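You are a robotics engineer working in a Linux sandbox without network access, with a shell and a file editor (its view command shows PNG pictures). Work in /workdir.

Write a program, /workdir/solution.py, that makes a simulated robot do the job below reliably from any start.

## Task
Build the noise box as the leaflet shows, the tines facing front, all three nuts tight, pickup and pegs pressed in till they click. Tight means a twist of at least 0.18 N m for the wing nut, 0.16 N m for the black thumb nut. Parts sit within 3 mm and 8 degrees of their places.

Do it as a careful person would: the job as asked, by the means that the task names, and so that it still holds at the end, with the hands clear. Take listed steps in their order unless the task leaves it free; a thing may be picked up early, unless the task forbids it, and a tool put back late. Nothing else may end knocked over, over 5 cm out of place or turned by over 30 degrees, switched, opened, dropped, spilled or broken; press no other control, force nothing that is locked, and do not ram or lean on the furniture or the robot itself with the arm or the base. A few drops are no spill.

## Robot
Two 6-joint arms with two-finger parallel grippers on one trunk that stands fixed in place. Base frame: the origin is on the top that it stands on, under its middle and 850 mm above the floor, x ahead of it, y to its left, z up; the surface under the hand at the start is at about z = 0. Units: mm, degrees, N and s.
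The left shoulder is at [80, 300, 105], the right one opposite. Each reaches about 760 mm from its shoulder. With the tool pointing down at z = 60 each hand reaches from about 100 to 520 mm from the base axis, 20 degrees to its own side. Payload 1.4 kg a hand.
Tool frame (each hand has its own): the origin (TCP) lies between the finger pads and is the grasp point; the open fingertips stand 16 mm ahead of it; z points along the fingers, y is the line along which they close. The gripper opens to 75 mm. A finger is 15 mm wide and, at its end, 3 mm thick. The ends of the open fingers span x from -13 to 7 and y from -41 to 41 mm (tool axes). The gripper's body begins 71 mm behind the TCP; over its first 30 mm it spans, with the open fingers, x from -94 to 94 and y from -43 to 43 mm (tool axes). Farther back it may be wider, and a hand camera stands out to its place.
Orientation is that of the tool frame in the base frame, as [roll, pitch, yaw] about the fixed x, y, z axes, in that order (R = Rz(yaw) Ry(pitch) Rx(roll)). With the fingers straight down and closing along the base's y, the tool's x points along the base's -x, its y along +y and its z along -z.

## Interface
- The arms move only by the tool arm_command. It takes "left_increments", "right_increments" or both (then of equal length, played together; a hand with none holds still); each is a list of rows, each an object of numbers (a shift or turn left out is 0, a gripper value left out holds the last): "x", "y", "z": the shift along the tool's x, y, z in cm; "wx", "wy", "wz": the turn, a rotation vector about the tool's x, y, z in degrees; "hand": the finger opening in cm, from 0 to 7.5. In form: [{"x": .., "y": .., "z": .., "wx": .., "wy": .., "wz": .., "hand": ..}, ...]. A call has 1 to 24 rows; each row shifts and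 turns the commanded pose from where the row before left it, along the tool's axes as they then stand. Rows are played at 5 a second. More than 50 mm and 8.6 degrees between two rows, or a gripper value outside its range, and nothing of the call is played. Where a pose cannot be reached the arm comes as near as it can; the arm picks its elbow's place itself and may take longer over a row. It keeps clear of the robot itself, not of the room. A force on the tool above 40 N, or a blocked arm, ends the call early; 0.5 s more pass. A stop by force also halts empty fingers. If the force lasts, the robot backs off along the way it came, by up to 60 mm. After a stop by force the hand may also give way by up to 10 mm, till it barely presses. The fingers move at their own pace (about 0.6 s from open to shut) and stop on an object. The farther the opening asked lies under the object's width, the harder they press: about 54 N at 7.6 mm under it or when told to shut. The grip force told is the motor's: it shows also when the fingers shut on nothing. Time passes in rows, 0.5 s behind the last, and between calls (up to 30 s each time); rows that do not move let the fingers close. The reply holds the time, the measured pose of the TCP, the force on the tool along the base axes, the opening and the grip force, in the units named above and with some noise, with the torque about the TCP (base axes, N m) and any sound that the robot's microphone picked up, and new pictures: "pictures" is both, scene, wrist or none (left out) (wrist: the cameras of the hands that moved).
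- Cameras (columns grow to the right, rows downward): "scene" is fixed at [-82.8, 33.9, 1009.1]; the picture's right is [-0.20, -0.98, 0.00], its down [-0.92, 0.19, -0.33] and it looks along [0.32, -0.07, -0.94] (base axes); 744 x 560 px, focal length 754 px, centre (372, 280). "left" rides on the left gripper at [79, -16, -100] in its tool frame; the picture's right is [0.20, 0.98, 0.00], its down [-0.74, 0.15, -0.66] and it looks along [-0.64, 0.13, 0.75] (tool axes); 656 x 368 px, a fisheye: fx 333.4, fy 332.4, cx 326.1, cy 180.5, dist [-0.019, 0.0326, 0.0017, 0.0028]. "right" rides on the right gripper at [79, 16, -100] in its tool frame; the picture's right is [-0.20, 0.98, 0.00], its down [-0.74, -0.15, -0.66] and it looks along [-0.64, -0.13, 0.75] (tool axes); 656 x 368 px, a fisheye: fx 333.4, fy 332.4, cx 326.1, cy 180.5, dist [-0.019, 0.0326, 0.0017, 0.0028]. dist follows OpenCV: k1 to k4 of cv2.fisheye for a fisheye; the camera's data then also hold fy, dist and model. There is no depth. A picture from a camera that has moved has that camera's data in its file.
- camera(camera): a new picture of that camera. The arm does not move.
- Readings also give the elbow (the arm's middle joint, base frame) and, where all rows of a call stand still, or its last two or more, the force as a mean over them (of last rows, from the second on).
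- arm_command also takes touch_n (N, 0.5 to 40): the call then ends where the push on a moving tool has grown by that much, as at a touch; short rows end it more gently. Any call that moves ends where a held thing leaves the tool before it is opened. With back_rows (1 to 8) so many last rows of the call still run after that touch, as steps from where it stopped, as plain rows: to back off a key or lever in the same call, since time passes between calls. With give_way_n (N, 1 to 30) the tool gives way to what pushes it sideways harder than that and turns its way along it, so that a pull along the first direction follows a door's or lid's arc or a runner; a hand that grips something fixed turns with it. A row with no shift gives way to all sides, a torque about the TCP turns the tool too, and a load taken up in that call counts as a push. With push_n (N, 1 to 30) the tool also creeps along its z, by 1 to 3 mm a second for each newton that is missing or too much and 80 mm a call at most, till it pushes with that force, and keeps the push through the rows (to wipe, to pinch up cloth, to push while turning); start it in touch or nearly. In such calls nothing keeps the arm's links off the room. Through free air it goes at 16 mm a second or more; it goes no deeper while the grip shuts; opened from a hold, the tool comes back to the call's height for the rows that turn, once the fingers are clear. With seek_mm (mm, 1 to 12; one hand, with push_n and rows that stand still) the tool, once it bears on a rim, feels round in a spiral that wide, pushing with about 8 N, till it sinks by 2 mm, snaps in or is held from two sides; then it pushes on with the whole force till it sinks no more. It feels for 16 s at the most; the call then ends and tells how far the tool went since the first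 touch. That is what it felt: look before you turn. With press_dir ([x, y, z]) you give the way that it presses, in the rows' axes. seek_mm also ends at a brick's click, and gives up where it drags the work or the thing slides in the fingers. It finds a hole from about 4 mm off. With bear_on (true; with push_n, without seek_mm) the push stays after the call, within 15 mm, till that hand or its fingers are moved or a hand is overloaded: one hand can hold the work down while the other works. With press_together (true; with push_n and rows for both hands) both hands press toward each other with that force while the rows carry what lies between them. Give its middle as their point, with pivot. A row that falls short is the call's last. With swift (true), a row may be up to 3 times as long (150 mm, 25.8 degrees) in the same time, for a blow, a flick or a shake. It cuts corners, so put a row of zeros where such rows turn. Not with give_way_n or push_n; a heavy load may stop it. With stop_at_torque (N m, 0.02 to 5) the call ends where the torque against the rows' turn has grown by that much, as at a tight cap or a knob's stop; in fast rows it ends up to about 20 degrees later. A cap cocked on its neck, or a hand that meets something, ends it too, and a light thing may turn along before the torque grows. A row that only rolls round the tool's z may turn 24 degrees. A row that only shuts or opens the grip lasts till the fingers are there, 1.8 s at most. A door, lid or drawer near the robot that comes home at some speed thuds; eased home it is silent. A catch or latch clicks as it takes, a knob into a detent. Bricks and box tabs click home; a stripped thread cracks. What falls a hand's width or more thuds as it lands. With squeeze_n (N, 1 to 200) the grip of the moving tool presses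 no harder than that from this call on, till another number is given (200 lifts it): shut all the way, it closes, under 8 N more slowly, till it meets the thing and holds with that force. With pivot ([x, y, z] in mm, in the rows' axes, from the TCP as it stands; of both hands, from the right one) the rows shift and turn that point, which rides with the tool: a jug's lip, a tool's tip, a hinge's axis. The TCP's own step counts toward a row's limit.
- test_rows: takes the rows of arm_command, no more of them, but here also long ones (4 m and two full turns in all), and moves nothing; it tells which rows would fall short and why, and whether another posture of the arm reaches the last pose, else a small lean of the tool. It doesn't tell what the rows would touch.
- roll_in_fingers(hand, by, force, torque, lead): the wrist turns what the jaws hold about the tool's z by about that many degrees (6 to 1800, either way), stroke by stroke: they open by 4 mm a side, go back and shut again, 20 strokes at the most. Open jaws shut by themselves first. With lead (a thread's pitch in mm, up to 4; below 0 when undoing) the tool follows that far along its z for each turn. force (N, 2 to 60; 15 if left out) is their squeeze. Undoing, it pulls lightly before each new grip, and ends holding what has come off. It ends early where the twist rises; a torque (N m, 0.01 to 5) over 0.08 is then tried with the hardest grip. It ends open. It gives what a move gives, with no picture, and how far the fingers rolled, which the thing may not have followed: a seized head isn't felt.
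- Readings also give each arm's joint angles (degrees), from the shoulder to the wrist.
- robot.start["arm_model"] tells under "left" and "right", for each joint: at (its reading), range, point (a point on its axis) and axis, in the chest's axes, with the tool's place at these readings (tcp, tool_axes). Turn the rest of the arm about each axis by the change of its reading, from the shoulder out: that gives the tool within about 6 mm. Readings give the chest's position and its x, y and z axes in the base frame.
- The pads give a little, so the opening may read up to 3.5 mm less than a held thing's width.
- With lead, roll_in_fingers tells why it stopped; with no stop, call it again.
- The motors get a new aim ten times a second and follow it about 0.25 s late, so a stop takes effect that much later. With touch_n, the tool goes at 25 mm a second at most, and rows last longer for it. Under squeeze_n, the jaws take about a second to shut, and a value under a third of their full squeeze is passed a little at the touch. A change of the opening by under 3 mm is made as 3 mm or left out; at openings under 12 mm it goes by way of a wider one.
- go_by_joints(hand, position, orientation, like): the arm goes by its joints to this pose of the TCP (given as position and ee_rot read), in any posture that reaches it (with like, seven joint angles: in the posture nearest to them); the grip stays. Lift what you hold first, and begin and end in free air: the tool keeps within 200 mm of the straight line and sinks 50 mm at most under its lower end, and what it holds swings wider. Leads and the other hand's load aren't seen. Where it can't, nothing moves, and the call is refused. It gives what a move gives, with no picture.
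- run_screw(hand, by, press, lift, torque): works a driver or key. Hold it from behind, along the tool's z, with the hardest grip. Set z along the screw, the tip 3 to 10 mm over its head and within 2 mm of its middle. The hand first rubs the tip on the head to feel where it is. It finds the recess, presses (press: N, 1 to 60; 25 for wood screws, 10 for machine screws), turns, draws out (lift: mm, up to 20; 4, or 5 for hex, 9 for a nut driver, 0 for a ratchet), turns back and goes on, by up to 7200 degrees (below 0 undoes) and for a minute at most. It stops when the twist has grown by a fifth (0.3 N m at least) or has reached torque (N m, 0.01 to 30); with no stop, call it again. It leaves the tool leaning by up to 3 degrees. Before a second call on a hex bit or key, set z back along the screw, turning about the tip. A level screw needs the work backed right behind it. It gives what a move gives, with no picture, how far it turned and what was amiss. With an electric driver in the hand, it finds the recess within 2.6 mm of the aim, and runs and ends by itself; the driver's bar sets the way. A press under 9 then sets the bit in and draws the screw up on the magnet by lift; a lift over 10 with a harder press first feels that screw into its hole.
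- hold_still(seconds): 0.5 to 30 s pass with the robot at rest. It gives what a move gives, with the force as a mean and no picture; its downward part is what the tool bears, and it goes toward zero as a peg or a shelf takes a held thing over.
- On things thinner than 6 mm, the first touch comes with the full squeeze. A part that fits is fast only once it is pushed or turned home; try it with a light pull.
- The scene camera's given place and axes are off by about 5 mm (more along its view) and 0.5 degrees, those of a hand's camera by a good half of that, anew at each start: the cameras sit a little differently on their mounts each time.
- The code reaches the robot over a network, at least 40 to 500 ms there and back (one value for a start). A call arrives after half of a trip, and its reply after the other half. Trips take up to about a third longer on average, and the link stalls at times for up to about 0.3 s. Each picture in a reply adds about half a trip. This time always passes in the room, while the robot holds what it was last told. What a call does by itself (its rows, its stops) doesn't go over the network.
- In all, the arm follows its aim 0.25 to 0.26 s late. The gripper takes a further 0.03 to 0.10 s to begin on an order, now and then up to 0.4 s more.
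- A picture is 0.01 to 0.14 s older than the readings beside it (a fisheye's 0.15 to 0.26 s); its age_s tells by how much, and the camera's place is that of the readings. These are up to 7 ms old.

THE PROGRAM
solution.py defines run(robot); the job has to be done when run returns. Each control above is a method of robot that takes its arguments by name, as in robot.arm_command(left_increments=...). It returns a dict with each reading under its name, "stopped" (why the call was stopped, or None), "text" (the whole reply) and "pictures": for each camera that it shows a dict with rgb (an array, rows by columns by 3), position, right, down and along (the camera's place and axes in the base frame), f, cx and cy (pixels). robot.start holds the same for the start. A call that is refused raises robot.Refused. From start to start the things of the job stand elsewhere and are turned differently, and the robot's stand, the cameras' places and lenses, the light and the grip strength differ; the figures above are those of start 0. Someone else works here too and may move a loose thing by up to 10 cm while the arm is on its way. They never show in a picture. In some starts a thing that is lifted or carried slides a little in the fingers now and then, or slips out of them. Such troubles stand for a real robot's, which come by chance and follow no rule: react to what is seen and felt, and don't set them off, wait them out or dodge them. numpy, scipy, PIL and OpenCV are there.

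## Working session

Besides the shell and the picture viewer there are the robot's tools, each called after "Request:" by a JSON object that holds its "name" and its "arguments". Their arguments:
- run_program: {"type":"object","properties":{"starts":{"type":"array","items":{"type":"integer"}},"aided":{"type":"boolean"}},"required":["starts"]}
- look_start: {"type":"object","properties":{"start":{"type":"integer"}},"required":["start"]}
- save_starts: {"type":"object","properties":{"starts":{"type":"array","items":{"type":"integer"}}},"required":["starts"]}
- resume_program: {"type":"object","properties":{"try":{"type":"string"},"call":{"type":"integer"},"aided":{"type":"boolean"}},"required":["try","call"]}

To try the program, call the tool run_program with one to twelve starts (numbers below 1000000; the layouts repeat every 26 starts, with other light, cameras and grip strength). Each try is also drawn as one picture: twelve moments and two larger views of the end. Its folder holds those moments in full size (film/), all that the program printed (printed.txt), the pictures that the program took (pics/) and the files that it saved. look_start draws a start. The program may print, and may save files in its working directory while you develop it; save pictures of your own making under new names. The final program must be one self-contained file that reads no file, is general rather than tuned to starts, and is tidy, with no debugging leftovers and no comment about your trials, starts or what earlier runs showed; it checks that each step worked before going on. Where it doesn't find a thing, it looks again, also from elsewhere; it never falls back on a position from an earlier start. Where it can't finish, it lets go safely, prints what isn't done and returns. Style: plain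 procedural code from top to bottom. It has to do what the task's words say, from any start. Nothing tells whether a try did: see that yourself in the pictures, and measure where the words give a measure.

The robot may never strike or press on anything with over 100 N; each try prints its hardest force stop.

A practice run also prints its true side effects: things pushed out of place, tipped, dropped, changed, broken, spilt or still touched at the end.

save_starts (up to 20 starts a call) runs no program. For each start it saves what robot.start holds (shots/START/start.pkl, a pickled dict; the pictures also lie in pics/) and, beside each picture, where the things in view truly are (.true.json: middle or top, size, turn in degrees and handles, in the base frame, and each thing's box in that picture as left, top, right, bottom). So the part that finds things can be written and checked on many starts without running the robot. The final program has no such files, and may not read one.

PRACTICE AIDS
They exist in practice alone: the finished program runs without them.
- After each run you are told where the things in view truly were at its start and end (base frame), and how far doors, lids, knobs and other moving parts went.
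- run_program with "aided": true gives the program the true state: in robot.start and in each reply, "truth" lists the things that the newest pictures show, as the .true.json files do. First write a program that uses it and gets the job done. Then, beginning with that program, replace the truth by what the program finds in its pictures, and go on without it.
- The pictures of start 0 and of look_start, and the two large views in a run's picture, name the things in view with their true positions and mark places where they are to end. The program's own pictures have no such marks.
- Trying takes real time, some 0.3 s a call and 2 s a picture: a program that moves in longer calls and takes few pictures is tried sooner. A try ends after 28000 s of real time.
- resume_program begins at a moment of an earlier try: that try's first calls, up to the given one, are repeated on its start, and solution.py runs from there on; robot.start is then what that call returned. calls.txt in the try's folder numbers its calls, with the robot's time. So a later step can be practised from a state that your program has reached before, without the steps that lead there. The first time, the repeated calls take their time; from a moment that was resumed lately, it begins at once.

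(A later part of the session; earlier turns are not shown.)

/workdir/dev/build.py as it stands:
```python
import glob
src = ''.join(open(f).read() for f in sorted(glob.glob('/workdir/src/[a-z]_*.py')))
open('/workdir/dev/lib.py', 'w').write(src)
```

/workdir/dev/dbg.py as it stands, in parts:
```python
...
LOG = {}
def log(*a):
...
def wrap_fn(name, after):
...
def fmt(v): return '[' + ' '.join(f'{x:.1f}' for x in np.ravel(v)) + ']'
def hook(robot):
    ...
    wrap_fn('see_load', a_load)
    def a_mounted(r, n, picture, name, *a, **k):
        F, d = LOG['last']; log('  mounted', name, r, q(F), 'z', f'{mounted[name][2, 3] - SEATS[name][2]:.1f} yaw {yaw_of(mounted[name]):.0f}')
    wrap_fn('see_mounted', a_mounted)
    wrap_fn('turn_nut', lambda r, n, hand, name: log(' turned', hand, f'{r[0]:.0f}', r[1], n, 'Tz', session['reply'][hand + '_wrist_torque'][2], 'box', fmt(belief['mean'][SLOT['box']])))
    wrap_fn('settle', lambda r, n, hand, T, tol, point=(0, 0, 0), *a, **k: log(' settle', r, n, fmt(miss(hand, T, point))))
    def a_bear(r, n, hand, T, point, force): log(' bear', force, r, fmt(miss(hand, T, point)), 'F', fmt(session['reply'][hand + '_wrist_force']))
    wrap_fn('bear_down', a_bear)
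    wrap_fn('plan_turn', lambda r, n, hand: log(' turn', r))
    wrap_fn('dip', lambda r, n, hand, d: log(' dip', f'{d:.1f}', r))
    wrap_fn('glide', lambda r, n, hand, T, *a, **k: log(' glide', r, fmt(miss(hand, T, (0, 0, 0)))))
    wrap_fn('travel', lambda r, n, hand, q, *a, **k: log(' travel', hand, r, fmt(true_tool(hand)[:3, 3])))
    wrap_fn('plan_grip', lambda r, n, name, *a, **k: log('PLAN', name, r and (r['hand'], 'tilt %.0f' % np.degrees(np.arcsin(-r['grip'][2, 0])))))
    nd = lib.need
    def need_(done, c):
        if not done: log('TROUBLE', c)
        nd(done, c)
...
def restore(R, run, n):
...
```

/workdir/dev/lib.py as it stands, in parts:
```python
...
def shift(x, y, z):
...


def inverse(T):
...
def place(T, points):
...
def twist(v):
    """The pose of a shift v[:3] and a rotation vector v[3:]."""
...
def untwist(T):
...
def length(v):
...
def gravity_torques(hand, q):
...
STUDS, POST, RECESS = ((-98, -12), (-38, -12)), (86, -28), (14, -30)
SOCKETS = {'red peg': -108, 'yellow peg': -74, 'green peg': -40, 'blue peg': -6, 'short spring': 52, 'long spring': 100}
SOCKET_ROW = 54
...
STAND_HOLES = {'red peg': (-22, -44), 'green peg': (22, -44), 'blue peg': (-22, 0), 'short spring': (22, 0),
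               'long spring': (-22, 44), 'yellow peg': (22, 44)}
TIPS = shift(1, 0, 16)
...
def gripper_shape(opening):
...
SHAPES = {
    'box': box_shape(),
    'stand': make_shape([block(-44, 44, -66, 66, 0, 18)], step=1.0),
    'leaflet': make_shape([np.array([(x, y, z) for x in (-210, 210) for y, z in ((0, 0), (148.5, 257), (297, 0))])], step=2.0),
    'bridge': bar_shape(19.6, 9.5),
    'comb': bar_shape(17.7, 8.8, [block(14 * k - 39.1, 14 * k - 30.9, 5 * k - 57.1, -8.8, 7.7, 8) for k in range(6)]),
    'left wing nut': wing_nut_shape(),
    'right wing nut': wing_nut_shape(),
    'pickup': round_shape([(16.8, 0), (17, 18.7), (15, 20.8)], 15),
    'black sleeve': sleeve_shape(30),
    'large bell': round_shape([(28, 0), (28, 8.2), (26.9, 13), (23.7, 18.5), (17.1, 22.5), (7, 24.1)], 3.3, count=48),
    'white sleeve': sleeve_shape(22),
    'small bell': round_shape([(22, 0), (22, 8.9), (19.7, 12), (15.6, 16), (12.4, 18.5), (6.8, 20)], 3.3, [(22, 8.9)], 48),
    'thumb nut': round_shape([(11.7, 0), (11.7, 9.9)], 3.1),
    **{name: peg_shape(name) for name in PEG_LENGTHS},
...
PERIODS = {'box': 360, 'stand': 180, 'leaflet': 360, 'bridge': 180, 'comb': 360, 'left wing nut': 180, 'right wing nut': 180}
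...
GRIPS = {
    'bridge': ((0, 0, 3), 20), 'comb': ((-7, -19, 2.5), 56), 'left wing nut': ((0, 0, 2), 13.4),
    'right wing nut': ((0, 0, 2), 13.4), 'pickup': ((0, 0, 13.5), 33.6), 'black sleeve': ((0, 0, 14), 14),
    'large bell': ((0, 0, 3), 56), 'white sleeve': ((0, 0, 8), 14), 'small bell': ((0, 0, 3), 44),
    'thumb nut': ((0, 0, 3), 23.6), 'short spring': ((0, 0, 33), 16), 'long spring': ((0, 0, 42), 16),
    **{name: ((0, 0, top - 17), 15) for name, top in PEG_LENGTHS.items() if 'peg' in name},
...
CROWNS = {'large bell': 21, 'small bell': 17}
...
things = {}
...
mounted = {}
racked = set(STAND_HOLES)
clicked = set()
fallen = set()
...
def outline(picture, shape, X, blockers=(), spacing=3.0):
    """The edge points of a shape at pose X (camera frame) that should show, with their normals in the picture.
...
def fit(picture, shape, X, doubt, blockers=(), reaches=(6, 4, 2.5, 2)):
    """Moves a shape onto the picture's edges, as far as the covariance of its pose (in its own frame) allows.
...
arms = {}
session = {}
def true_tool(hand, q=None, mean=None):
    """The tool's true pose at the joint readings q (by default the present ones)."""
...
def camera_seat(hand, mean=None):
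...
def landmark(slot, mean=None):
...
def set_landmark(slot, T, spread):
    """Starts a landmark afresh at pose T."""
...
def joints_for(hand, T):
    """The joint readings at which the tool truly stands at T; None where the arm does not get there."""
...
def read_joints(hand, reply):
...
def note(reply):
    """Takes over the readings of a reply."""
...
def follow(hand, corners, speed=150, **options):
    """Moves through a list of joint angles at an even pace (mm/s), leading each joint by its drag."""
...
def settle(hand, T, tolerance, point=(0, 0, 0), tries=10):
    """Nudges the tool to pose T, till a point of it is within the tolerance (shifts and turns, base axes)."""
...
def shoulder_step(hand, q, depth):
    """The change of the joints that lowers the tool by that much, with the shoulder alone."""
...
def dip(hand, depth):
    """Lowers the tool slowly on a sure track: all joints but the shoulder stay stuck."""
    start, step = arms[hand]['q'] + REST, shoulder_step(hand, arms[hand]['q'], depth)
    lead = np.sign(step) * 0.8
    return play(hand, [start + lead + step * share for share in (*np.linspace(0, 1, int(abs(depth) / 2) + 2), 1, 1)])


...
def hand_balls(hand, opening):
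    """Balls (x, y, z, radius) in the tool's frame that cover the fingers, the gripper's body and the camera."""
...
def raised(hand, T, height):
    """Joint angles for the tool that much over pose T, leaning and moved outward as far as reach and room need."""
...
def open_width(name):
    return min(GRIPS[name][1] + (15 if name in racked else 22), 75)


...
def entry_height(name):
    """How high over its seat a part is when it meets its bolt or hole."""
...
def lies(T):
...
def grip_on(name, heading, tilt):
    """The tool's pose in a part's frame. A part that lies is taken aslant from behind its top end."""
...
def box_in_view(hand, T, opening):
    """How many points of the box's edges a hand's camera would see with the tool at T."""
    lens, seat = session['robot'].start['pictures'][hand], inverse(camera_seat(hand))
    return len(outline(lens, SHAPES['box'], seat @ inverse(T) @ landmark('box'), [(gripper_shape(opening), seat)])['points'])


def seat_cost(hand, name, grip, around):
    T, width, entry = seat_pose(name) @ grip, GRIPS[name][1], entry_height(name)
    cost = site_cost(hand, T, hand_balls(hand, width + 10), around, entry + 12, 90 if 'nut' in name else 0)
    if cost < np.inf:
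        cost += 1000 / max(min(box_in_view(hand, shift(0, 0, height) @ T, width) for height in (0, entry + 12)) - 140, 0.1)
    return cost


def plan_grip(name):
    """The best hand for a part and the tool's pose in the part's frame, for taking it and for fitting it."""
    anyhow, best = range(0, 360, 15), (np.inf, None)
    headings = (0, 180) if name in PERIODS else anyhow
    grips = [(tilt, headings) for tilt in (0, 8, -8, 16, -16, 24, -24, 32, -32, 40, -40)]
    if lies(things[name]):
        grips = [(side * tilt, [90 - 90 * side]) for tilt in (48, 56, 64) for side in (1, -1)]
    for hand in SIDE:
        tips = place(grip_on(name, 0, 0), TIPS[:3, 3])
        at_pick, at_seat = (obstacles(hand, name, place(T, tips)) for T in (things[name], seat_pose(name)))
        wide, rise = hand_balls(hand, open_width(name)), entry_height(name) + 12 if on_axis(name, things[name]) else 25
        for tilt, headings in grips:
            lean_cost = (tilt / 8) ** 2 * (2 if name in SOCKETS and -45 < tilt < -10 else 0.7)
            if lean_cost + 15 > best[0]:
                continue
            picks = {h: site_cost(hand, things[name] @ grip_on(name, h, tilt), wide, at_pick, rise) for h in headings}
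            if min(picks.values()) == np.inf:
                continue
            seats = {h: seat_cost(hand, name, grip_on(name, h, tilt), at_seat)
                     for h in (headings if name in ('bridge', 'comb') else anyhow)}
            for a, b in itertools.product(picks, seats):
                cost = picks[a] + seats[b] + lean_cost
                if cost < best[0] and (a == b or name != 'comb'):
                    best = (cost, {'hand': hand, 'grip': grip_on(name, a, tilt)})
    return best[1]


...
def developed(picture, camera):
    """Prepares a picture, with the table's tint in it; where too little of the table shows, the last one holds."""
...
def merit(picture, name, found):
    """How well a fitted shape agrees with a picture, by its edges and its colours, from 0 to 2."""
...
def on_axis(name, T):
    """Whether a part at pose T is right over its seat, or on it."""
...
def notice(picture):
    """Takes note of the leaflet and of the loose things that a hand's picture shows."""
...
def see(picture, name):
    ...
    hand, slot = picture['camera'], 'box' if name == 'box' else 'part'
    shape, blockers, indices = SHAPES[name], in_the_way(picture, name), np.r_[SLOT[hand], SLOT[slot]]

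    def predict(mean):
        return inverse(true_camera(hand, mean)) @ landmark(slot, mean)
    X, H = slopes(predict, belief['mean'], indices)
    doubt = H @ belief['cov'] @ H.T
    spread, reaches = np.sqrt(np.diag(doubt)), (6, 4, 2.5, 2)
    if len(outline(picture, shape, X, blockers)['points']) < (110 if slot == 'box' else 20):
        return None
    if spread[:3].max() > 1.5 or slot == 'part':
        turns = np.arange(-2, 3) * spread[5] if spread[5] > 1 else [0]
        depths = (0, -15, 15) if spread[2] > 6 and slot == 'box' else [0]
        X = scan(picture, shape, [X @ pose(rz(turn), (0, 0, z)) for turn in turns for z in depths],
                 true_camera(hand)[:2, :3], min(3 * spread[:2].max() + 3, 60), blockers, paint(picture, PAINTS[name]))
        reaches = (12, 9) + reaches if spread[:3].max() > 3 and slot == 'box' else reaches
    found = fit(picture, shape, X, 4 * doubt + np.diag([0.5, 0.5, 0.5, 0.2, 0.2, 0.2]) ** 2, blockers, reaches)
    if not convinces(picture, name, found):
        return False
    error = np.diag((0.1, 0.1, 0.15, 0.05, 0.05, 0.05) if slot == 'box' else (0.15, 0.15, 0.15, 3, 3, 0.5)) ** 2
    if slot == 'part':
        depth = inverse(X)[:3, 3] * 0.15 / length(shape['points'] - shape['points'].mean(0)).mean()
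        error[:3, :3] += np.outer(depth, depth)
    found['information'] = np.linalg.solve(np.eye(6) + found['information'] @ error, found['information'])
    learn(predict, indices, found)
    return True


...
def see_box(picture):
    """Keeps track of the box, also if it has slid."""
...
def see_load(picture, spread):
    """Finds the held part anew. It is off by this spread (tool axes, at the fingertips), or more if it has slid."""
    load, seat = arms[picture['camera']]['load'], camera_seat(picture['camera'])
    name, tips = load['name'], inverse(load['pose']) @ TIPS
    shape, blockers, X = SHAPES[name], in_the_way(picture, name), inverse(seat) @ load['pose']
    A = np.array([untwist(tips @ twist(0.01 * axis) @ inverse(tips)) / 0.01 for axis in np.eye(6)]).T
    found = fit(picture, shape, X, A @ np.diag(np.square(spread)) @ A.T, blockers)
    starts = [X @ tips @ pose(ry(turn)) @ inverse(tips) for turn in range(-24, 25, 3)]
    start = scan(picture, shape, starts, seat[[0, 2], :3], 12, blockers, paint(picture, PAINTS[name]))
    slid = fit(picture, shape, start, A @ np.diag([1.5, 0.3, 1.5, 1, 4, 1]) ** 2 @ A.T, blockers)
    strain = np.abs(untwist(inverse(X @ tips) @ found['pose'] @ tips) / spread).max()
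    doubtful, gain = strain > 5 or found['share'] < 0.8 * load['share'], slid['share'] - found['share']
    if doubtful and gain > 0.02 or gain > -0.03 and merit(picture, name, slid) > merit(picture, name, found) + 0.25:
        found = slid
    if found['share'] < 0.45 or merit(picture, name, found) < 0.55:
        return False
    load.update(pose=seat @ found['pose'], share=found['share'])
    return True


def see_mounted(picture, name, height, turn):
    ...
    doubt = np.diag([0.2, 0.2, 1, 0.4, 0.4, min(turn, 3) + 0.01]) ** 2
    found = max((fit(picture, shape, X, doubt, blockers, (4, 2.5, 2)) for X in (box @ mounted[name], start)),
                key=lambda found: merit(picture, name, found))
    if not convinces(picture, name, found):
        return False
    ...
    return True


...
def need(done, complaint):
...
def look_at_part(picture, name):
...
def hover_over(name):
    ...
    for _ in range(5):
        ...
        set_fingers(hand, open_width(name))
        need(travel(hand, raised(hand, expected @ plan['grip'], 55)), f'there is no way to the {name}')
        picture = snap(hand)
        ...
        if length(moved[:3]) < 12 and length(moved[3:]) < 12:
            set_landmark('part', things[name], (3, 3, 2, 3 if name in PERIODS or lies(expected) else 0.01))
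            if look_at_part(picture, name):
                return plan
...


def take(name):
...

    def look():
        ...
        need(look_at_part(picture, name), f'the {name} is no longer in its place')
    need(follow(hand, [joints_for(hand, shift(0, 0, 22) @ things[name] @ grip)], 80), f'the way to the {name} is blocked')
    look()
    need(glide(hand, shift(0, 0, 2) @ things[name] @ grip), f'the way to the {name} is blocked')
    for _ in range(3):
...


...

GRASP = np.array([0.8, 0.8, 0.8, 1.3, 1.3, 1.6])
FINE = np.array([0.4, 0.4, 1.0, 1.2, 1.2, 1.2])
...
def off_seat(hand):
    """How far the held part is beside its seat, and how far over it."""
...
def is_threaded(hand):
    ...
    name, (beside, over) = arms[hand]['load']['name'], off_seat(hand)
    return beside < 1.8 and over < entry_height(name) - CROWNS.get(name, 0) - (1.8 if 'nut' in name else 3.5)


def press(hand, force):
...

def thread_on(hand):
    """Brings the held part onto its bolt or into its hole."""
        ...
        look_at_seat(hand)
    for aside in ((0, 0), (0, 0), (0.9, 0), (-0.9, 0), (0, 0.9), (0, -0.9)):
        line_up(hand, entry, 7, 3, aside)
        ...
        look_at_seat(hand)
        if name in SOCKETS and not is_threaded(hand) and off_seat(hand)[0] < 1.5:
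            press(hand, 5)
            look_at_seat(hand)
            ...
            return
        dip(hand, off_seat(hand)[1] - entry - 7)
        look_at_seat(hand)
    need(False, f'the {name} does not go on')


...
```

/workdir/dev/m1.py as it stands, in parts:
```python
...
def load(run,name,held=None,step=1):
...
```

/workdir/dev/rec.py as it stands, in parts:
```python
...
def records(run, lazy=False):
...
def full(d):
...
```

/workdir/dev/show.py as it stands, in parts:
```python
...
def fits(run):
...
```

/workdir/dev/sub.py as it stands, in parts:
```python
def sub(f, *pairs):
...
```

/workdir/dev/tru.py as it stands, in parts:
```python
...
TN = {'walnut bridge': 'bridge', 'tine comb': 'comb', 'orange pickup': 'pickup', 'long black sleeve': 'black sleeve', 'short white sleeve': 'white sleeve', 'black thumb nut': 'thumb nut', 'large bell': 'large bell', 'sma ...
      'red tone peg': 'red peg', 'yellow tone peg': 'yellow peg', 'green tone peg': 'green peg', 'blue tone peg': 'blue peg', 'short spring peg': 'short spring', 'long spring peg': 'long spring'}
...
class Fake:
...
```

```bash
cd /workdir/dev; cat > pas.py <<'EOF'
"""passive replay of the take and carry of each part; gives the height error of the held part near its seat"""
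from dbg import *
from rec import *
from show import fits
import os, re
def episodes(run):
    path=min(glob.glob(f'/workdir/runs/{run}*'),key=len); L=open(path+'/log.txt').read()
    S=[(int(n),name) for n,name in re.findall(r'STATE (\d+) before (.*)',L)]
    return path,S
def play_episode(run,R,F,n0,name,looks=6):
    for d in (belief,arms,things,mounted,session,lost): d.clear()
    racked.update(STAND_HOLES); clicked.clear(); fallen.clear()
    P=Fake(full(R[0][2])); restore(P,run,n0)
    tn={v:k for k,v in TN.items()}.get(name,'wing nut'); E=[]; plan=None; hand=None; first=True; n=n0
    held={d['n']:d for d in F if d['name']==name and not d['quiet'] and d['n']>n0}
    while len(E)<looks and n+1<len(R):
        n+=1; kind,kw,reply=R[n]
        if kind!='camera':
            note(reply); continue
        if n not in held: continue
        cam=kw['camera']; picture=developed(full(reply)['pictures'][cam],cam); see_box(picture)
        if not held[n]['held']:
            if arms[cam]['load']: break
            if first or length(held[n]['layout'][name][:3,3]-things[name][:3,3])>10:
                notice(picture); set_landmark('part', things[name], (3,3,OPT.get('z',2),3 if name in PERIODS else 0.01)); first=False
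            look_at_part(picture,name); last=n
            # the grip follows the last look
            nxt=min(k for k in held if k>n)
            if held[nxt]['held']:
                while arms[cam]['opening']>GRIPS[name][1]+3 or R[n+1][0]=='camera' and n+1<nxt:
                    n+=1
                    if R[n][0]=='camera': see_box(developed(full(R[n][2])['pictures'][cam],cam))
                    else: note(R[n][2])
                want=held[nxt]['seat']@held[nxt]['start']; tips=place(inverse(want),TIPS[:3,3])
                X=inverse(true_tool(cam))@things.pop(name); grip=inverse(want)
                off=untwist(inverse(TIPS)@X@grip@TIPS)*(1,0,1,0,1,0)
                arms[cam]['load']=dict(name=name,pose=TIPS@twist(off)@inverse(grip@TIPS),turn=0,share=.8); racked.discard(name); fresh=True
        elif arms[cam]['load']:
            ok=see_load(picture,(0.7,0.3,0.3,0.5,1,0.5) if fresh else (0.2,0.1,0.1,0.2,0.4,0.2)); fresh=False
            X=true_tool(cam)@arms[cam]['load']['pose']; pts=np.vstack(SHAPES[name]['solids']); mid=place(X,(pts.min(0)+pts.max(0))/2)
            T=[t for t in reply['truth'] if t['name']==tn]
            if T and off_seat(cam)[0]<12:
                t=min(T,key=lambda t:length(t['centre']-mid)); E.append(mid[2]-t['centre'][2])
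    return np.mean(E) if E else np.nan
OPT={}
def table(runs,names,label=''):
    out={}
    for run in runs:
        path,S=episodes(run); R=[r for r in records(run) if r[0]!='mark' and 'refused' not in r[2]]; F=fits(run)
        for n0,name in S:
            if name in names: out.setdefault(name,[]).append(play_episode(run,R,F,n0,name,4))
    print(label,' | '.join(f"{k[:2]+k.split()[-1][:3]} {np.nanmean(v):.1f}±{np.nanstd(v):.1f}" for k,v in out.items() if not np.isnan(v).all()),flush=True)
    return out
LOG['f']=open('/dev/null','w')
EOF
cat > s1.py <<'EOF'
from pas import *
import lib, inspect
runs=[f'026_start{s}' for s in (6,9,11,16,17,25)]; names=['left wing nut','right wing nut','black sleeve','white sleeve','thumb nut','red peg','yellow peg','short spring','long spring']
src=inspect.getsource(lib.see)
import pas
for size,z in eval(sys.argv[1]):
    exec(src.replace('* 0.15 /',f'* {size} /'),lib.__dict__); OPT['z']=z
    o=table(runs,names,f'{size} {z}')
EOF
export OMP_NUM_THREADS=1; (timeout 550 python3 s1.py "[(0.15,2),(0.6,2)]" > /tmp/a.txt 2>&1 &) ; timeout 550 python3 s1.py "[(0.6,0.5),(0.15,0.5)]" > /tmp/b.txt 2>&1; sleep 5; cat /tmp/a.txt /tmp/b.txt
```

```text
0.15 2 lenut -0.2±0.7 | rinut 0.0±0.7 | blsle 1.3±1.5 | whsle 1.9±0.8 | thnut -1.3±0.3 | repeg -0.2±0.1 | yepeg -1.0±0.6 | shspr -0.9±1.6 | lospr -1.7±0.1
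0.6 2 lenut -0.0±0.9 | rinut 0.2±1.0 | blsle 0.5±1.2 | whsle 0.5±1.1 | thnut -0.2±0.5 | repeg 0.0±0.2 | yepeg -0.6±0.9 | shspr -0.4±1.7 | lospr -0.5±0.7
0.6 0.5 lenut -0.0±0.6 | rinut 0.1±1.0 | blsle 0.2±1.4 | whsle 0.0±0.7 | thnut -0.2±0.6 | repeg 0.2±0.4 | yepeg -0.2±0.6 | shspr -0.3±0.9 | lospr 0.2±0.3
0.15 0.5 lenut -0.1±0.5 | rinut 0.0±0.9 | blsle 0.4±1.4 | whsle -0.0±0.7 | thnut -0.4±0.5 | repeg 0.2±0.4 | yepeg -0.3±0.5 | shspr -0.4±0.8 | lospr -0.4±0.5
```

```bash
cd /workdir/runs; cat > ../dev/lg.sh <<'EOF'
#!/bin/bash
# lg.sh run from to [all]
awk -v a=$2 -v b=$3 '{n=substr($1,2)+0} n>=a && n<=b' /workdir/runs/$1/log.txt | if [ -z "$4" ]; then grep -v "see box True\|notice $"; else cat; fi | sed 's/  */ /g; s/ [0-9]*s\]/]/; s/ open [0-9.]* F/ F/; s/True/T/; s/-0\.0/0/g; s/\b0\.0\b/0/g' | cut -c1-150
EOF
chmod +x ../dev/lg.sh; ../dev/lg.sh 026_start6 78 104; echo; ../dev/lg.sh 026_start6 900 950
```

```text
[78] dip 13.5 T
[79] load T 0.84/1.52 146 [0 0 0 0 0.1 0] rel [0.6 0.2 26.0 -0.6 0.1 -0.6] F [-0.5 -1.2 0.8]
[80] dip -8.5 T
[81] load T 0.83/1.51 143 [0 0 0 0 0 0] rel [0.4 0.3 27.4 -0.5 0.2 -0.6] F [-1.0 -0.6 -1.1]
[82] settle T 1 [0.3 0.3 -1.1 -0.5 -0.8 -0.1]
[83] load T 0.80/1.52 139 [0 0 0 0 0 0] rel [-1.3 -0.3 35.4 -0.4 1.5 0.1] F [0.2 0.6 0.1]
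[86] settle T 3 [0.2 0 -0.9 -0.4 -0.8 -0.3]
[87] load T 0.81/1.51 140 [0 0 0 0 0 0] rel [-0.8 0.1 32.2 -0.5 1.0 0.3] F [0.4 1.8 0.4]
[88] dip 14.7 T
[89] load T 0.86/1.51 149 [0 0 0 0 0 0] rel [-0.3 -0.2 22.6 -1.1 -0.2 0.3] F [-0.9 -1.2 -0.5]
[90] glide T [-0.7 0.2 -2.5 0 -0.1 0]
[91] load T 0.89/1.15 138 [0.1 0 0 -0.1 0.1 0.1] rel [0 0.8 -0.4 -0.2 0.1 0.1] F [0.3 0.8 1.6]
[94] mounted bridge T 0.76/1.29 146 z 5.2 yaw 0
[94] TROUBLE the bridge is not down on its seat
[98] travel right T [265.5 -304.2 330.1]
[100] travel left T [239.7 89.2 137.8]
[101] mounted bridge T 0.69/1.28 126 z 2.3 yaw 0
[101] STATE 101 before comb
[101] PLAN comb ('left', 'tilt 8')
[103] travel left T [441.4 56.8 79.7]
[104] see comb T 0.94/1.72 558 [0.2 0.1 -0.3 0 -0.1 0]

[900] SOUND heard: snap F [0.2 1.6 -2.4] [0.4 0.4 0.7]
[900] bear 20 T [0.6 0.3 -0.9 -0.2 0.4 -0.2] F [0.2 1.6 -2.4]
[901] load T 0.76/1.41 61 [0.1 0 0 0 -0.2 0] rel [0.3 -0.2 0.7 0.2 0.2 0.3] F [0.2 1.6 -2.4]
[904] mounted short spring T 0.80/1.27 89 z 1.2 yaw -30
[904] STATE 904 before long spring
[904] PLAN long spring ('left', 'tilt 16')
[908] travel left T [385.3 262.9 116.9]
[909] see long spring T 0.73/1.05 95 [1.9 -0.6 -1.0 -0.1 -0.1 0]
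[911] see long spring False 0.28/0.75 41 [0.9 -0.5 0.3 -0.1 0 0]
[911] TROUBLE the long spring is no longer in its place
[914] travel left T [279.9 294.2 343.6]
[915] PLAN long spring ('left', 'tilt 16')
[917] travel left T [382.6 253.7 119.8]
[918] notice leaflet [511.2 19.3 0] moved 11
[918] see long spring T 0.74/1.17 85 [2.1 3.0 -3.7 0.1 0 0]
[920] see long spring T 0.81/1.40 128 [0.6 1.0 -0.4 0.1 -0.1 0]
[921] glide T [-1.1 -0.9 -0.7 0.1 -0.1 -0.1]
[922] see long spring T 0.86/1.54 151 [0.1 0.4 0.2 0.1 0 0]
[924] settle T 2 [-0.3 -0.1 0.2 0.3 -0.6 -0.1]
[925] see long spring T 0.85/1.52 150 [0.2 0.1 0.1 0.1 -0.1 0]
[928] glide T [2.7 -0.3 2.4 -0.1 -0.5 0]
[929] load T 0.84/1.41 81 [-0.1 0.7 0 0.2 0.1 0] rel [-343.2 66.8 -5.9 -0.6 -0.2 18.5] F [-0.1 0.4 -0.3]
[929] turn 30
[930] travel left T [304.0 -88.8 112.2]
[931] load T 0.74/1.14 71 [-0.1 0 0 0 0 0] rel [-5.1 -3.0 21.8 -0.6 0.9 -0.8] F [-0.1 0.5 -1.1]
[933] settle T 2 [0.4 0.1 1.1 -1.3 -0.8 0.3]
[934] load T 0.77/1.21 75 [0 0 0 0 0 0] rel [1.4 -0.7 17.7 -0.1 0.4 -0.3] F [0.7 -2.9 0.7]
[938] settle T 4 [0 0 1.2 -1.3 -0.8 0.8]
[939] load T 0.81/1.23 79 [0 0 0 0 0 0] rel [0.7 0 14.9 0 0.8 -0.8] F [0.1 0 -0.8]
[940] dip 12.9 T
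[941] load T 0.89/1.38 84 [0 -0.1 0 -0.1 0 0] rel [-2.5 0 8.9 -0.2 1.9 -0.8] F [-2.1 3.6 0.5]
[942] dip -10.1 T
[943] load T 0.90/1.37 87 [0 0 0 -0.1 0 0] rel [-2.4 -0.2 10.5 -0.3 1.7 -0.8] F [1.7 -2.6 -0.2]
[948] settle T 5 [0.2 -0.4 -1.8 -0.1 -0.4 -3.4]
[949] load T 0.76/1.29 74 [-0.1 0 0 0 0 0] rel [0.9 -0.2 20.8 -0.3 -0.9 3.4] F [-1.0 0.2 -0.5]
```

```bash
cd /workdir/runs; ../dev/lg.sh 026_start6 1060 1074 all; echo; ../dev/lg.sh 026_start25 938 947 all; echo;  ../dev/lg.sh 026_start9 815 850
```

```text
[1060] see box T 0.78/1.42 124 [0.6 -0.2 -0.3 0 -0.2 -0.1]
[1060] see long spring T 0.85/1.50 138 [0.1 0.1 -0.4 0 0 0]
[1062] see box T 0.77/1.40 122 [0.5 0 -0.2 0 -0.2 -0.1]
[1063] glide T [2.1 -0.2 2.7 0 -0.4 0]
[1064] see box T 0.78/1.45 112 [0.4 0.2 -0.2 0 -0.1 0]
[1064] load T 0.64/1.26 61 [0.4 0.6 0 0.6 -0.5 0] SLID 0.79/1.39 82 [-0.3 -0.5 2.8 2.0 -2.1 0] rel [-342.2 65.0 -4.3 1.7 -2.0 18.4] F [0.2 0.2 -0.9]
[1064] turn 330
[1065] travel left T [309.5 -91.9 114.9]
[1066] see box T 0.96/1.88 114 [-1.1 1.9 0.2 0.2 0.1 0]
[1066] load T 0.72/1.31 75 [-0.1 0 0 0 0 0] rel [2.8 -2.2 27.0 -0.2 -0.8 -0.3] F [-1.0 0.6 -0.4]
[1068] settle T 2 [-0.4 -0.7 3.0 -1.7 -0.9 1.5]
[1069] see box T 0.98/1.90 111 [0.1 -0.1 0.3 -0.1 -0.1 -0.1]
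[1069] load T 0.78/1.22 81 [0 0 0 0 0 0] rel [-0.5 0.9 15.7 -0.7 0.6 -1.5] F [-0.9 1.5 -1.7]
[1070] settle T 1 [0.3 0.1 0.6 -1.3 -1.0 1.7]
[1071] see box T 0.98/1.92 110 [-0.1 -0.1 0 -0.1 0 0]
[1071] load T 0.77/1.24 80 [0 0 0 0 0 0] rel [0.6 0.5 15.5 -0.8 0.3 -1.7] F [-0.8 0.6 -0.6]
[1072] dip 13.5 T
[1073] load T 0.80/1.24 83 [0 0.1 0 0.1 0 0] rel [0.8 -0.3 10.6 -1.3 0.5 -1.8] F [0.5 0 -0.4]
[1073] TROUBLE the box is not seen

[945] settle False 8 [1.3 -2.8 2.8 -1.4 0.3 1.1]
[946] load T 0.73/1.14 72 [0 0.1 0 0.1 0 0] rel [-0.2 -2.3 13.2 -0.3 0.9 -1.1] F [1.1 -0.5 0]
[946] TROUBLE the box is not seen

[816] travel left T [218.0 219.2 169.2]
[817] notice leaflet [449.7 -19.1 0] moved 11
[817] see blue peg T 0.79/1.74 56 [0.6 0.5 -0.7 -0.1 -0.1 0]
[819] see blue peg T 0.80/1.62 92 [-0.3 0.2 -0.2 -0.1 -0.1 0]
[820] glide T [-0.8 0.9 0 0 0.2 0.2]
[821] see blue peg T 0.76/1.56 100 [0.1 -0.4 0.4 -0.1 0 0]
[822] settle T 1 [-0.4 0.3 0.8 -0.5 -0.7 0]
[823] see blue peg T 0.74/1.55 99 [-0.2 -0.2 0.4 -0.1 0.1 0]
[826] glide T [0.4 -0.3 2.1 -0.4 -0.7 0]
[827] load T 0.34/0.57 37 [-0.5 0.6 0 0.3 0.2 0] SLID 0.64/1.31 70 [-0.9 -1.7 -6.3 -2.7 0.8 -0.1] rel [-250.2 -131.0 -9.2 -3.5 1.0 7.6] F [0.1 0.7 -0.
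[827] turn 0
[828] travel left T [267.6 -53.9 166.4]
[829] load T 0.80/1.47 88 [0.2 0.3 0 0.2 -0.1 0] rel [1.8 0 23.4 0 -0.3 -0.7] F [0 0.1 -0.4]
[830] settle T 1 [-0.6 0.2 -1.6 -1.1 -0.6 -0.7]
[831] load T 0.81/1.48 89 [0 0.1 0 0.1 0 0] rel [1.1 1.6 21.1 0.1 0 0.6] F [-0.3 0.6 -1.1]
[833] settle T 2 [-0.3 -0.1 -1.1 -1.2 -0.6 -0.2]
[834] load T 0.84/1.49 92 [0 0.2 0 0.1 0 0] rel [0.5 1.2 17.4 -0.2 0.4 0.1] F [-0.3 0.9 -1.1]
[838] settle T 4 [0.2 -0.2 -1.2 -1.4 -0.5 1.2]
[839] load T 0.83/1.43 91 [0 0.1 0 0.1 0 0] rel [0.5 0.5 17.4 -0.2 0.6 -1.2] F [0.7 0.3 0.3]
[840] dip 15.4 T
[841] load T 0.80/1.43 88 [0 -0.3 0 -0.1 0 0] rel [-0.3 -0.5 9.3 -1.2 1.4 -1.2] F [-2.1 2.0 2.5]
[842] bear 5 T [0.4 -0.5 -9.4 0.3 0.4 0.9] F [1.6 -1.6 5.5]
[843] load T 0.75/1.41 83 [0 0 0 0 0 0] rel [-0.2 -0.4 9.6 0.4 -0.2 -1.1] F [1.6 -1.6 5.5]
[844] dip -9.4 T
[845] load T 0.87/1.49 96 [0 0 0 0 0 0] rel [0.1 0 13.7 0.9 -0.6 -1.1] F [2.3 -2.3 1.5]
[847] settle T 2 [0.1 0.2 0.8 0.5 0.4 0.7]
[848] load T 0.82/1.46 90 [0 0.1 0 0 0 0] rel [0.7 0.9 18.5 1.5 -1.1 -0.8] F [0.3 0.7 -0.3]
[850] settle T 2 [-0.1 0.2 0.7 0.4 0.5 0.6]
```

```bash
cd /workdir/dev; cat > s2.py <<'EOF'
from tru import *
from rec import records
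import re
rows=[]
for s in (6,9,11,16,17,25):
    run=f'026_start{s}'; R=[r for r in records(run) if r[0]!='mark' and 'refused' not in r[2]]
    for n,d in re.findall(r'\[(\d+) \d+s\]  dip (-?[\d.]+) True',open(f'/workdir/runs/{run}/log.txt').read()):
        n,d=int(n),float(d); hand=list(R[n][1])[0].split('_')[0]; k=n-1
        while R[k][0]=='camera': k-=1
        a,b=read_joints(hand,R[k][2])[0],read_joints(hand,R[n][2])[0]
        step=shoulder_step(hand,a,d)[1]; F=R[n][2][hand+'_wrist_force'][2]
        rows.append((s,hand=='left',d,step,(b-a)[1],abs(gravity_torques(hand,a)[1]),F,np.abs(np.delete(b-a,1)).max(),d/step))
A=np.array(rows); 
for sign in (1,-1):
    B=A[(np.sign(A[:,2])==sign)&((A[:,6]<3)|(sign<0))]; lag=sign*(B[:,3]+0.8*sign-B[:,4])
    for lo,hi in ((0,2),(2,3),(3,4),(4,5),(5,6),(6,7),(7,9)):
        m=(B[:,5]>lo)&(B[:,5]<=hi)
        if m.any(): print(sign,lo,hi,m.sum(),'lag',np.percentile(lag[m],(10,50,90)).round(2),'others',np.median(B[m,7]).round(2),'mm/deg',np.median(B[m,8]).round(1))
EOF
python3 s2.py; python3 show.py 026_start6 2 656 909w 911w
```

```text
1 0 2 6 lag [-0.02  0.41  0.86] others 1.46 mm/deg 2.5
1 2 3 9 lag [0.43 1.3  1.52] others 1.47 mm/deg 2.5
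1 3 4 8 lag [0.88 0.99 1.11] others 0.17 mm/deg 3.3
1 4 5 7 lag [0.82 0.93 1.33] others 0.19 mm/deg 3.4
1 5 6 6 lag [1.07 1.42 1.86] others 0.21 mm/deg 4.9
1 6 7 15 lag [1.11 1.35 1.67] others 0.18 mm/deg 4.9
1 7 9 24 lag [1.23 1.84 2.03] others 0.12 mm/deg 6.0
-1 2 3 18 lag [0.63 0.92 1.33] others 0.69 mm/deg 3.2
-1 3 4 6 lag [0.61 0.83 0.9 ] others 0.71 mm/deg 2.5
-1 4 5 12 lag [0.75 1.   1.18] others 0.42 mm/deg 3.2
-1 6 7 12 lag [1.29 1.48 1.71] others 0.19 mm/deg 5.1
-1 7 9 7 lag [1.47 1.52 1.72] others 0.14 mm/deg 6.6
```

View /workdir/v/a.png

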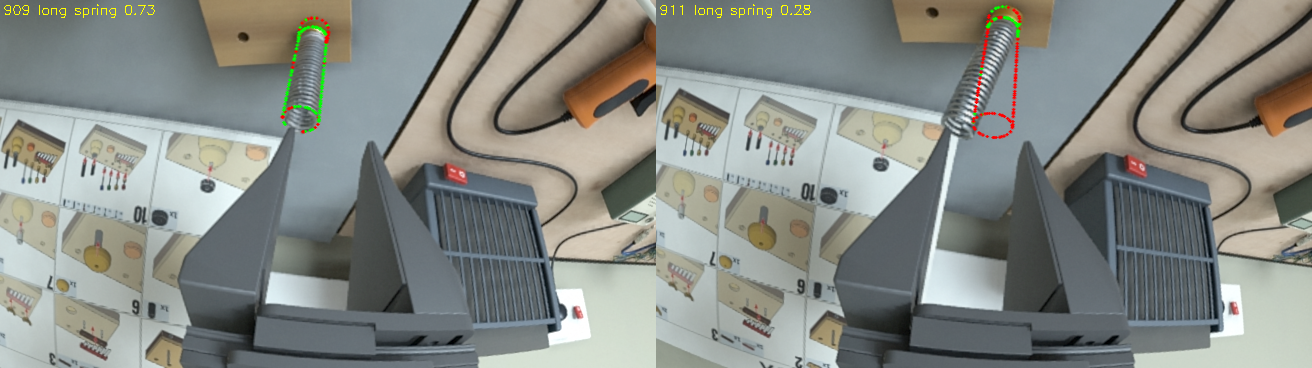

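```bash
cd /workdir/dev; python3 v2.py 026_start6 bridge 89 101; python3 v2.py 026_start9 "blue peg" 820 846 | cut -c1-80; python3 show.py 026_start6 4 380 94r 94 101r 101; ./lg.sh 026_start9 905 935 | grep -v settle
```

```text
89 held [248.4  76.3  70.3] est-true [-11.6  -5.7  -1.7] tilt 0 view [  19.   97. -114.] box [258.1   7.6  43. ] -92.1
91 held [249.4  75.9  47.4] est-true [-11.6  -6.1  -0.6] tilt 1 view [  22.   97. -114.] box [258.1   7.6  43. ] -92.1
94  [249.4  76.5  47.3] est-true [-10.6  -5.5  -0.7] tilt 0 view [  23.   99. -161.] box [258.1   8.3  43. ] -92.0
101  [248.6  76.8  50.1] est-true [-11.4  -5.2   2.1] tilt 0 view [  64.  -73. -192.] box [258.2   8.3  43. ] -92.1
[905] load T 0.81/1.43 89 [0 0.2 0 0.1 0 0] rel [1.5 0.2 16.1 2.1 -1.7 4.0] F [1.0 -1.2 0.8]
[906] dip 14.1 T
[907] load T 0.79/1.44 87 [0 -0.2 0 -0.1 0 0] rel [0.7 -1.3 9.3 1.3 -0.9 4.0] F [-0.5 2.4 3.1]
[908] bear 5 T [1.6 0 -9.3 0.9 1.0 -0.7] F [-1.6 1.4 1.9]
[909] load T 0.75/1.44 83 [0 -0.2 0 -0.1 0 0] rel [0.7 -1.3 9.6 1.1 -0.6 0.7] F [-1.6 1.4 1.9]
[910] dip -9.4 T
[911] load T 0.75/1.33 82 [0 0.1 0 0.1 0 0] rel [1.0 -1.1 13.1 1.6 -1.1 0.7] F [1.3 -1.9 0.9]
[911] TROUBLE the blue peg does not go on
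[914] glide T [0.8 -1.5 -1.6 0 0.1 0]
[915] load T 0.75/1.38 83 [-0.1 0 0 0.1 0.1 0] rel [-0.2 -2.4 24.5 1.7 -0.9 0.7] F [-0.8 -0.1 0.6]
[915] turn 330
[916] travel left T [267.4 -52.9 168.3]
[917] load T 0.85/1.59 94 [0 0.1 0 0 0 0] rel [1.2 1.7 25.9 0.7 0.5 0.6] F [-1.5 1.1 -1.6]
[919] load T 0.83/1.50 91 [0.1 0.1 0 0.1 -0.1 0] rel [0 0.9 17.2 -0.4 1.0 -0.1] F [0.9 -1.0 -0.3]
[920] dip 15.2 T
[921] load T 0.86/1.46 95 [0 0 0 0 0 0] rel [-0.1 -0.1 9.6 -1.5 1.3 -0.2] F [-1.0 0.1 0.4]
[922] bear 5 T [-0.6 0.7 -2.5 -0.3 0.7 0.1] F [0.4 -0.7 2.3]
[923] load T 0.82/1.58 85 [0.1 0.3 0 0.2 0 0] rel [0 1.4 2.6 0.5 0.6 -0.1] F [0.4 -0.7 2.3]
[924] bear 12 T [-1.0 1.0 -2.0 0 0.6 0.1] F [-0.7 0 0.4]
[925] load T 0.82/1.59 85 [0.1 0.1 0 0.1 0 0] rel [-0.1 1.3 2.0 0.5 0.4 0] F [-0.7 0 0.4]
[926] SOUND heard: snap F [-1.8 1.0 -3.3] [-0.4 -0.7 -1.2]
[926] bear 20 T [-1.2 1.0 2.3 -0.2 0.4 -0.1] F [-1.8 1.0 -3.3]
[927] load T 0.91/1.78 95 [0 0 0.1 -0.1 0 0] rel [-0.1 1.4 -2.2 0.1 0.4 0.1] F [-1.8 1.0 -3.3]
[930] mounted blue peg T 0.82/1.81 67 z -1.9 yaw -30
[930] STATE 930 before short spring
[930] PLAN short spring ('right', 'tilt 24')
[931] travel left T [288.6 294.8 355.5]
[934] travel right T [211.8 168.5 113.6]
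[935] see short spring T 0.80/1.41 88 [-1.3 0.7 -0.5 0 0 0]
```

View /workdir/v/a.png

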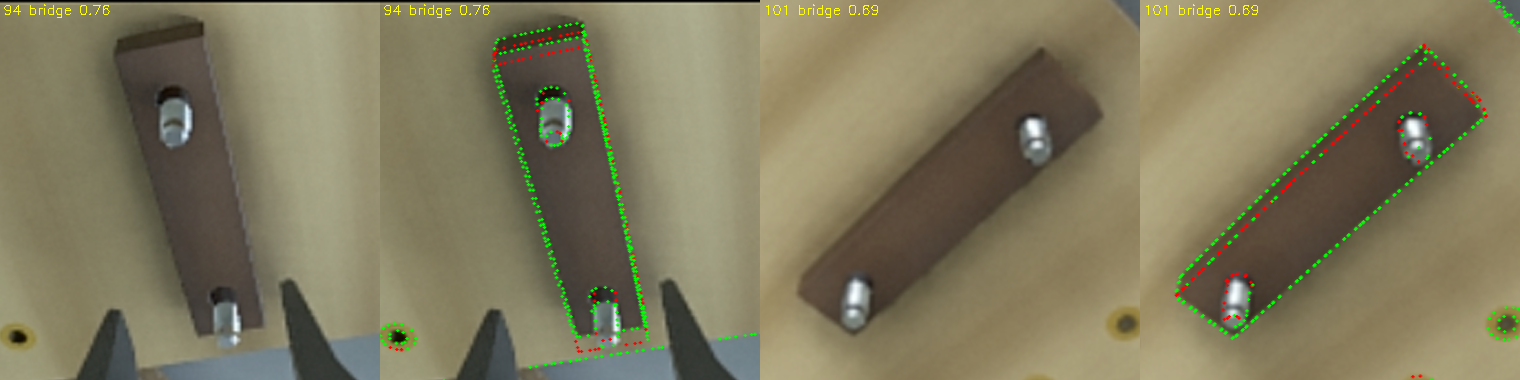

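```bash
cat > /tmp/e.py <<'EOF'
from sub import *
sub('i_seeing', "* 0.15 / length", "* 0.3 / length", "merit(picture, name, found) + 0.25:", "merit(picture, name, found) + 0.5:",
'''    if len(outline(picture, shape, X, blockers)['points']) < (110 if slot == 'box' else 20):
        return None
    if spread[:3].max() > 1.5 or slot == 'part':
''', '''    unsure = spread[:3].max() > 1.5
    if len(outline(picture, shape, X, blockers)['points']) < (20 if slot == 'part' else 110 if unsure else 60):
        return None
    if unsure or slot == 'part':
''', '''    found = max((fit(picture, shape, X, doubt, blockers, (4, 2.5, 2)) for X in (box @ mounted[name], start)),
                key=lambda found: merit(picture, name, found))
''', '''    found, other = (fit(picture, shape, X, doubt, blockers, (4, 2.5, 2)) for X in (box @ mounted[name], start))
    if other['share'] + merit(picture, name, other) / 2 > found['share'] + merit(picture, name, found) / 2 + 0.05:
        found = other
''')
sub('f_motion', "    lead = np.sign(step) * 0.8\n", "    lead = np.sign(step) * (0.4 + 0.16 * abs(gravity_torques(hand, start)[1]))\n")
sub('g_planning', "(15 if name in racked else 22)", "(15 if name in racked and 'peg' in name else 22)",
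'''    lens, seat = session['robot'].start['pictures'][hand], inverse(camera_seat(hand))
    return len(outline(lens, SHAPES['box'], seat @ inverse(T) @ landmark('box'), [(gripper_shape(opening), seat)])['points'])
''', '''    lens, seat = session['robot'].start['pictures'][hand], inverse(camera_seat(hand))
    box = seat @ inverse(T) @ landmark('box')
    blockers = [(gripper_shape(opening), seat)] + [(SHAPES[name], box @ X) for name, X in mounted.items() if 'bell' in name]
    return len(outline(lens, SHAPES['box'], box, blockers)['points'])
''', '''def seat_cost(''', '''def head_room(name, grip):
    """How far over a grip the fingertips pass clear of the part."""
    T = things[name]
    return max(place(T, SHAPES[name]['points'])[:, 2].max() - (T @ grip @ TIPS)[2, 3] + 8, 22)


def seat_cost(''', '''        wide, rise = hand_balls(hand, open_width(name)), entry_height(name) + 12 if on_axis(name, things[name]) else 25
''', '''        wide = hand_balls(hand, open_width(name))
        rise = max(head_room(name, grip_on(name, 0, 0)) + 3, (entry_height(name) + 12) * on_axis(name, things[name]))
''')
sub('j_steps', "raised(hand, expected @ plan['grip'], 55))", "raised(hand, expected @ plan['grip'], max(head_room(name, plan['grip']) + 22, 55)))",
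"            set_landmark('part', things[name], (3, 3, 2, 3 if name in PERIODS or lies(expected) else 0.01))\n",
"            set_landmark('part', things[name], (3, 3, 2 if on_axis(name, expected) else 0.5,\n                                                3 if name in PERIODS or lies(expected) else 0.01))\n",
'''    need(follow(hand, [joints_for(hand, shift(0, 0, 22) @ things[name] @ grip)], 80), f'the way to the {name} is blocked')
    look()
''', '''    above = shift(0, 0, head_room(name, grip))
    need(follow(hand, [joints_for(hand, above @ things[name] @ grip)], 80), f'the way to the {name} is blocked')
    look()
    settle(hand, above @ things[name] @ grip, ROUGH, TIPS[:3, 3], 4)
''', "GRASP = np.array", "ROUGH = np.array([3, 3, 6, 3, 3, 5])\nGRASP = np.array",
"    return beside < 1.8 and over < entry_height(name) - CROWNS.get(name, 0) - (1.8 if 'nut' in name else 3.5)\n",
"    slack, depth = (2.2, 1.8) if 'nut' in name else (4.5, 3.5)\n    return beside < slack and over < entry_height(name) - CROWNS.get(name, 0) - depth\n",
"((0, 0), (0, 0), (0.9, 0), (-0.9, 0), (0, 0.9), (0, -0.9))", "((0, 0), (0, 0), (0, 0), (1.3, 0), (-1.3, 0), (0, 0.8), (0, -0.8))",
'''off_seat(hand)[0] < 1.5:
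            press(hand, 5)''', '''off_seat(hand)[0] < 2.5:
            press(hand, 9)''',
'''            return
        dip(hand, off_seat(hand)[1] - entry - 7)
''', '''            return
        if 'nut' not in name:
            feel_height(hand, entry - 1)
        dip(hand, off_seat(hand)[1] - entry - 7)
''', '''def thread_on(hand):''', '''def feel_height(hand, height):
    """Corrects the held part's distance from the camera, which pictures tell badly, by the height at which it has landed."""
    load, (beside, over) = arms[hand]['load'], off_seat(hand)
    if beside < 4 and abs(over - height) < 5:
        sight = load['pose'][:3, 3] - camera_seat(hand)[:3, 3]
        load['pose'] = shift(*(0.8 * sight * (height - over) / (true_tool(hand)[2, :3] @ sight))) @ load['pose']


def thread_on(hand):''')
sub('dbg.py', "    wrap_fn('plan_turn',", "    wrap_fn('feel_height', lambda r, n, hand, h: log(' felt', fmt(lib.off_seat(hand))))\n    wrap_fn('plan_turn',")
EOF
cd /workdir/dev && PYTHONPATH=. python3 /tmp/e.py && python3 build.py; export OMP_NUM_THREADS=1; (python3 p1.py 0 0 1 2 3 4 5 6 7 8 9 10 11 12 > /tmp/a.txt 2>&1 &) ; python3 p1.py 0 13 14 15 16 17 18 19 20 21 22 23 24 25 > /tmp/b.txt 2>&1; sleep 15; cat /tmp/a.txt /tmp/b.txt | sed 's/red peg:l t[0-9]* [0-9/]*;//' | paste - - - -; cat > s3.py <<'EOF'
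from tru import *
from rec import records
import re
for s in (6,9,11,16,17,25):
    L=open(f'/workdir/runs/026_start{s}/log.txt').read(); parts=re.split(r'STATE \d+ before ',L)[1:]
    print(s,' '.join(f"{p[:2]+p.split(chr(10))[0].split()[-1][:3]}:{len(re.findall(r' dip [0-9]',p))}" + (f"/{p.count('turned')}" if 'turned' in p else '') + (f"b{re.findall(r'bear (.[0-9]*)',p)[-1]}" if 'bear' in p else '') for p in parts))
EOF
python3 s3.py
```

```text
0 bridge:r t24 10/13;  42	1  39	2 long spring:l t24 40/18; 38	3  41
4 red peg:l t-16 14/23; 40	5  short spring:r t24 29/20; long spring:l t24 30/18; 40	6  36	7  30
8  long spring:l t24 27/16; 38	9 comb:l t8 2/17; right wing nut:r t0 5/24;  short spring:r t24 23/20; long spring:l t24 36/21; 41	10 red peg:l t-16 14/22; 34	11 large bell:r t-24 4/40;  40
12 red peg:l t-8 5/30; long spring:l t24 35/18; 36	13  41	14  40	15  blue peg:r t24 40/11; short spring:r t24 23/20; long spring:r t24 40/20; 44
16 comb:l t-8 4/15;  long spring:l t24 28/21; 39	17  41	18  41	19  34
20 bridge:r t24 21/13; short spring:r t24 22/20; long spring:r t32 36/21; 33	21  long spring:l t24 40/18; 40	22  37	23 red peg:l t-16 14/22; 35
24 right wing nut:r t0 4/24;  42	25 red peg:l t-16 15/23; long spring:l t24 40/18; 39		
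6 brbri:4 cocom:1 lenut:1/13 rinut:1/13 pipic:1b20 blsle:1 label:1 whsle:1 smbel:1 thnut:1/11 repeg:1b12 yepeg:1b12 grpeg:1b12 blpeg:1b12 shspr:1b20 lospr:8b12
9 brbri:1 cocom:1 lenut:1/13 rinut:2/13 pipic:1b20 blsle:1 label:1 whsle:1 smbel:1 thnut:1/12 repeg:1b12 yepeg:1b12 grpeg:1b12 blpeg:7b20 shspr:1b12 lospr:1b20
11 brbri:1 cocom:1 lenut:1/13 rinut:1/13 pipic:1b20 blsle:1 label:1 whsle:1 smbel:0
16 brbri:1 cocom:1 lenut:1/15 rinut:1/13 pipic:1b20 blsle:1 label:1 whsle:9 smbel:1 thnut:1/11 repeg:1b12 yepeg:1b20 grpeg:1b12 blpeg:1b12 shspr:4b20 lospr:4b12
17 brbri:1 cocom:1 lenut:5/13 rinut:1/13 pipic:1b20 blsle:13 label:1 whsle:24
25 brbri:1 cocom:1 lenut:1/13 rinut:1/13 pipic:1b20 blsle:1 label:1 whsle:1 smbel:1 thnut:1/11 repeg:1b12 yepeg:1b12 grpeg:1b12 blpeg:1b20 shspr:1b12 lospr:1b20
```

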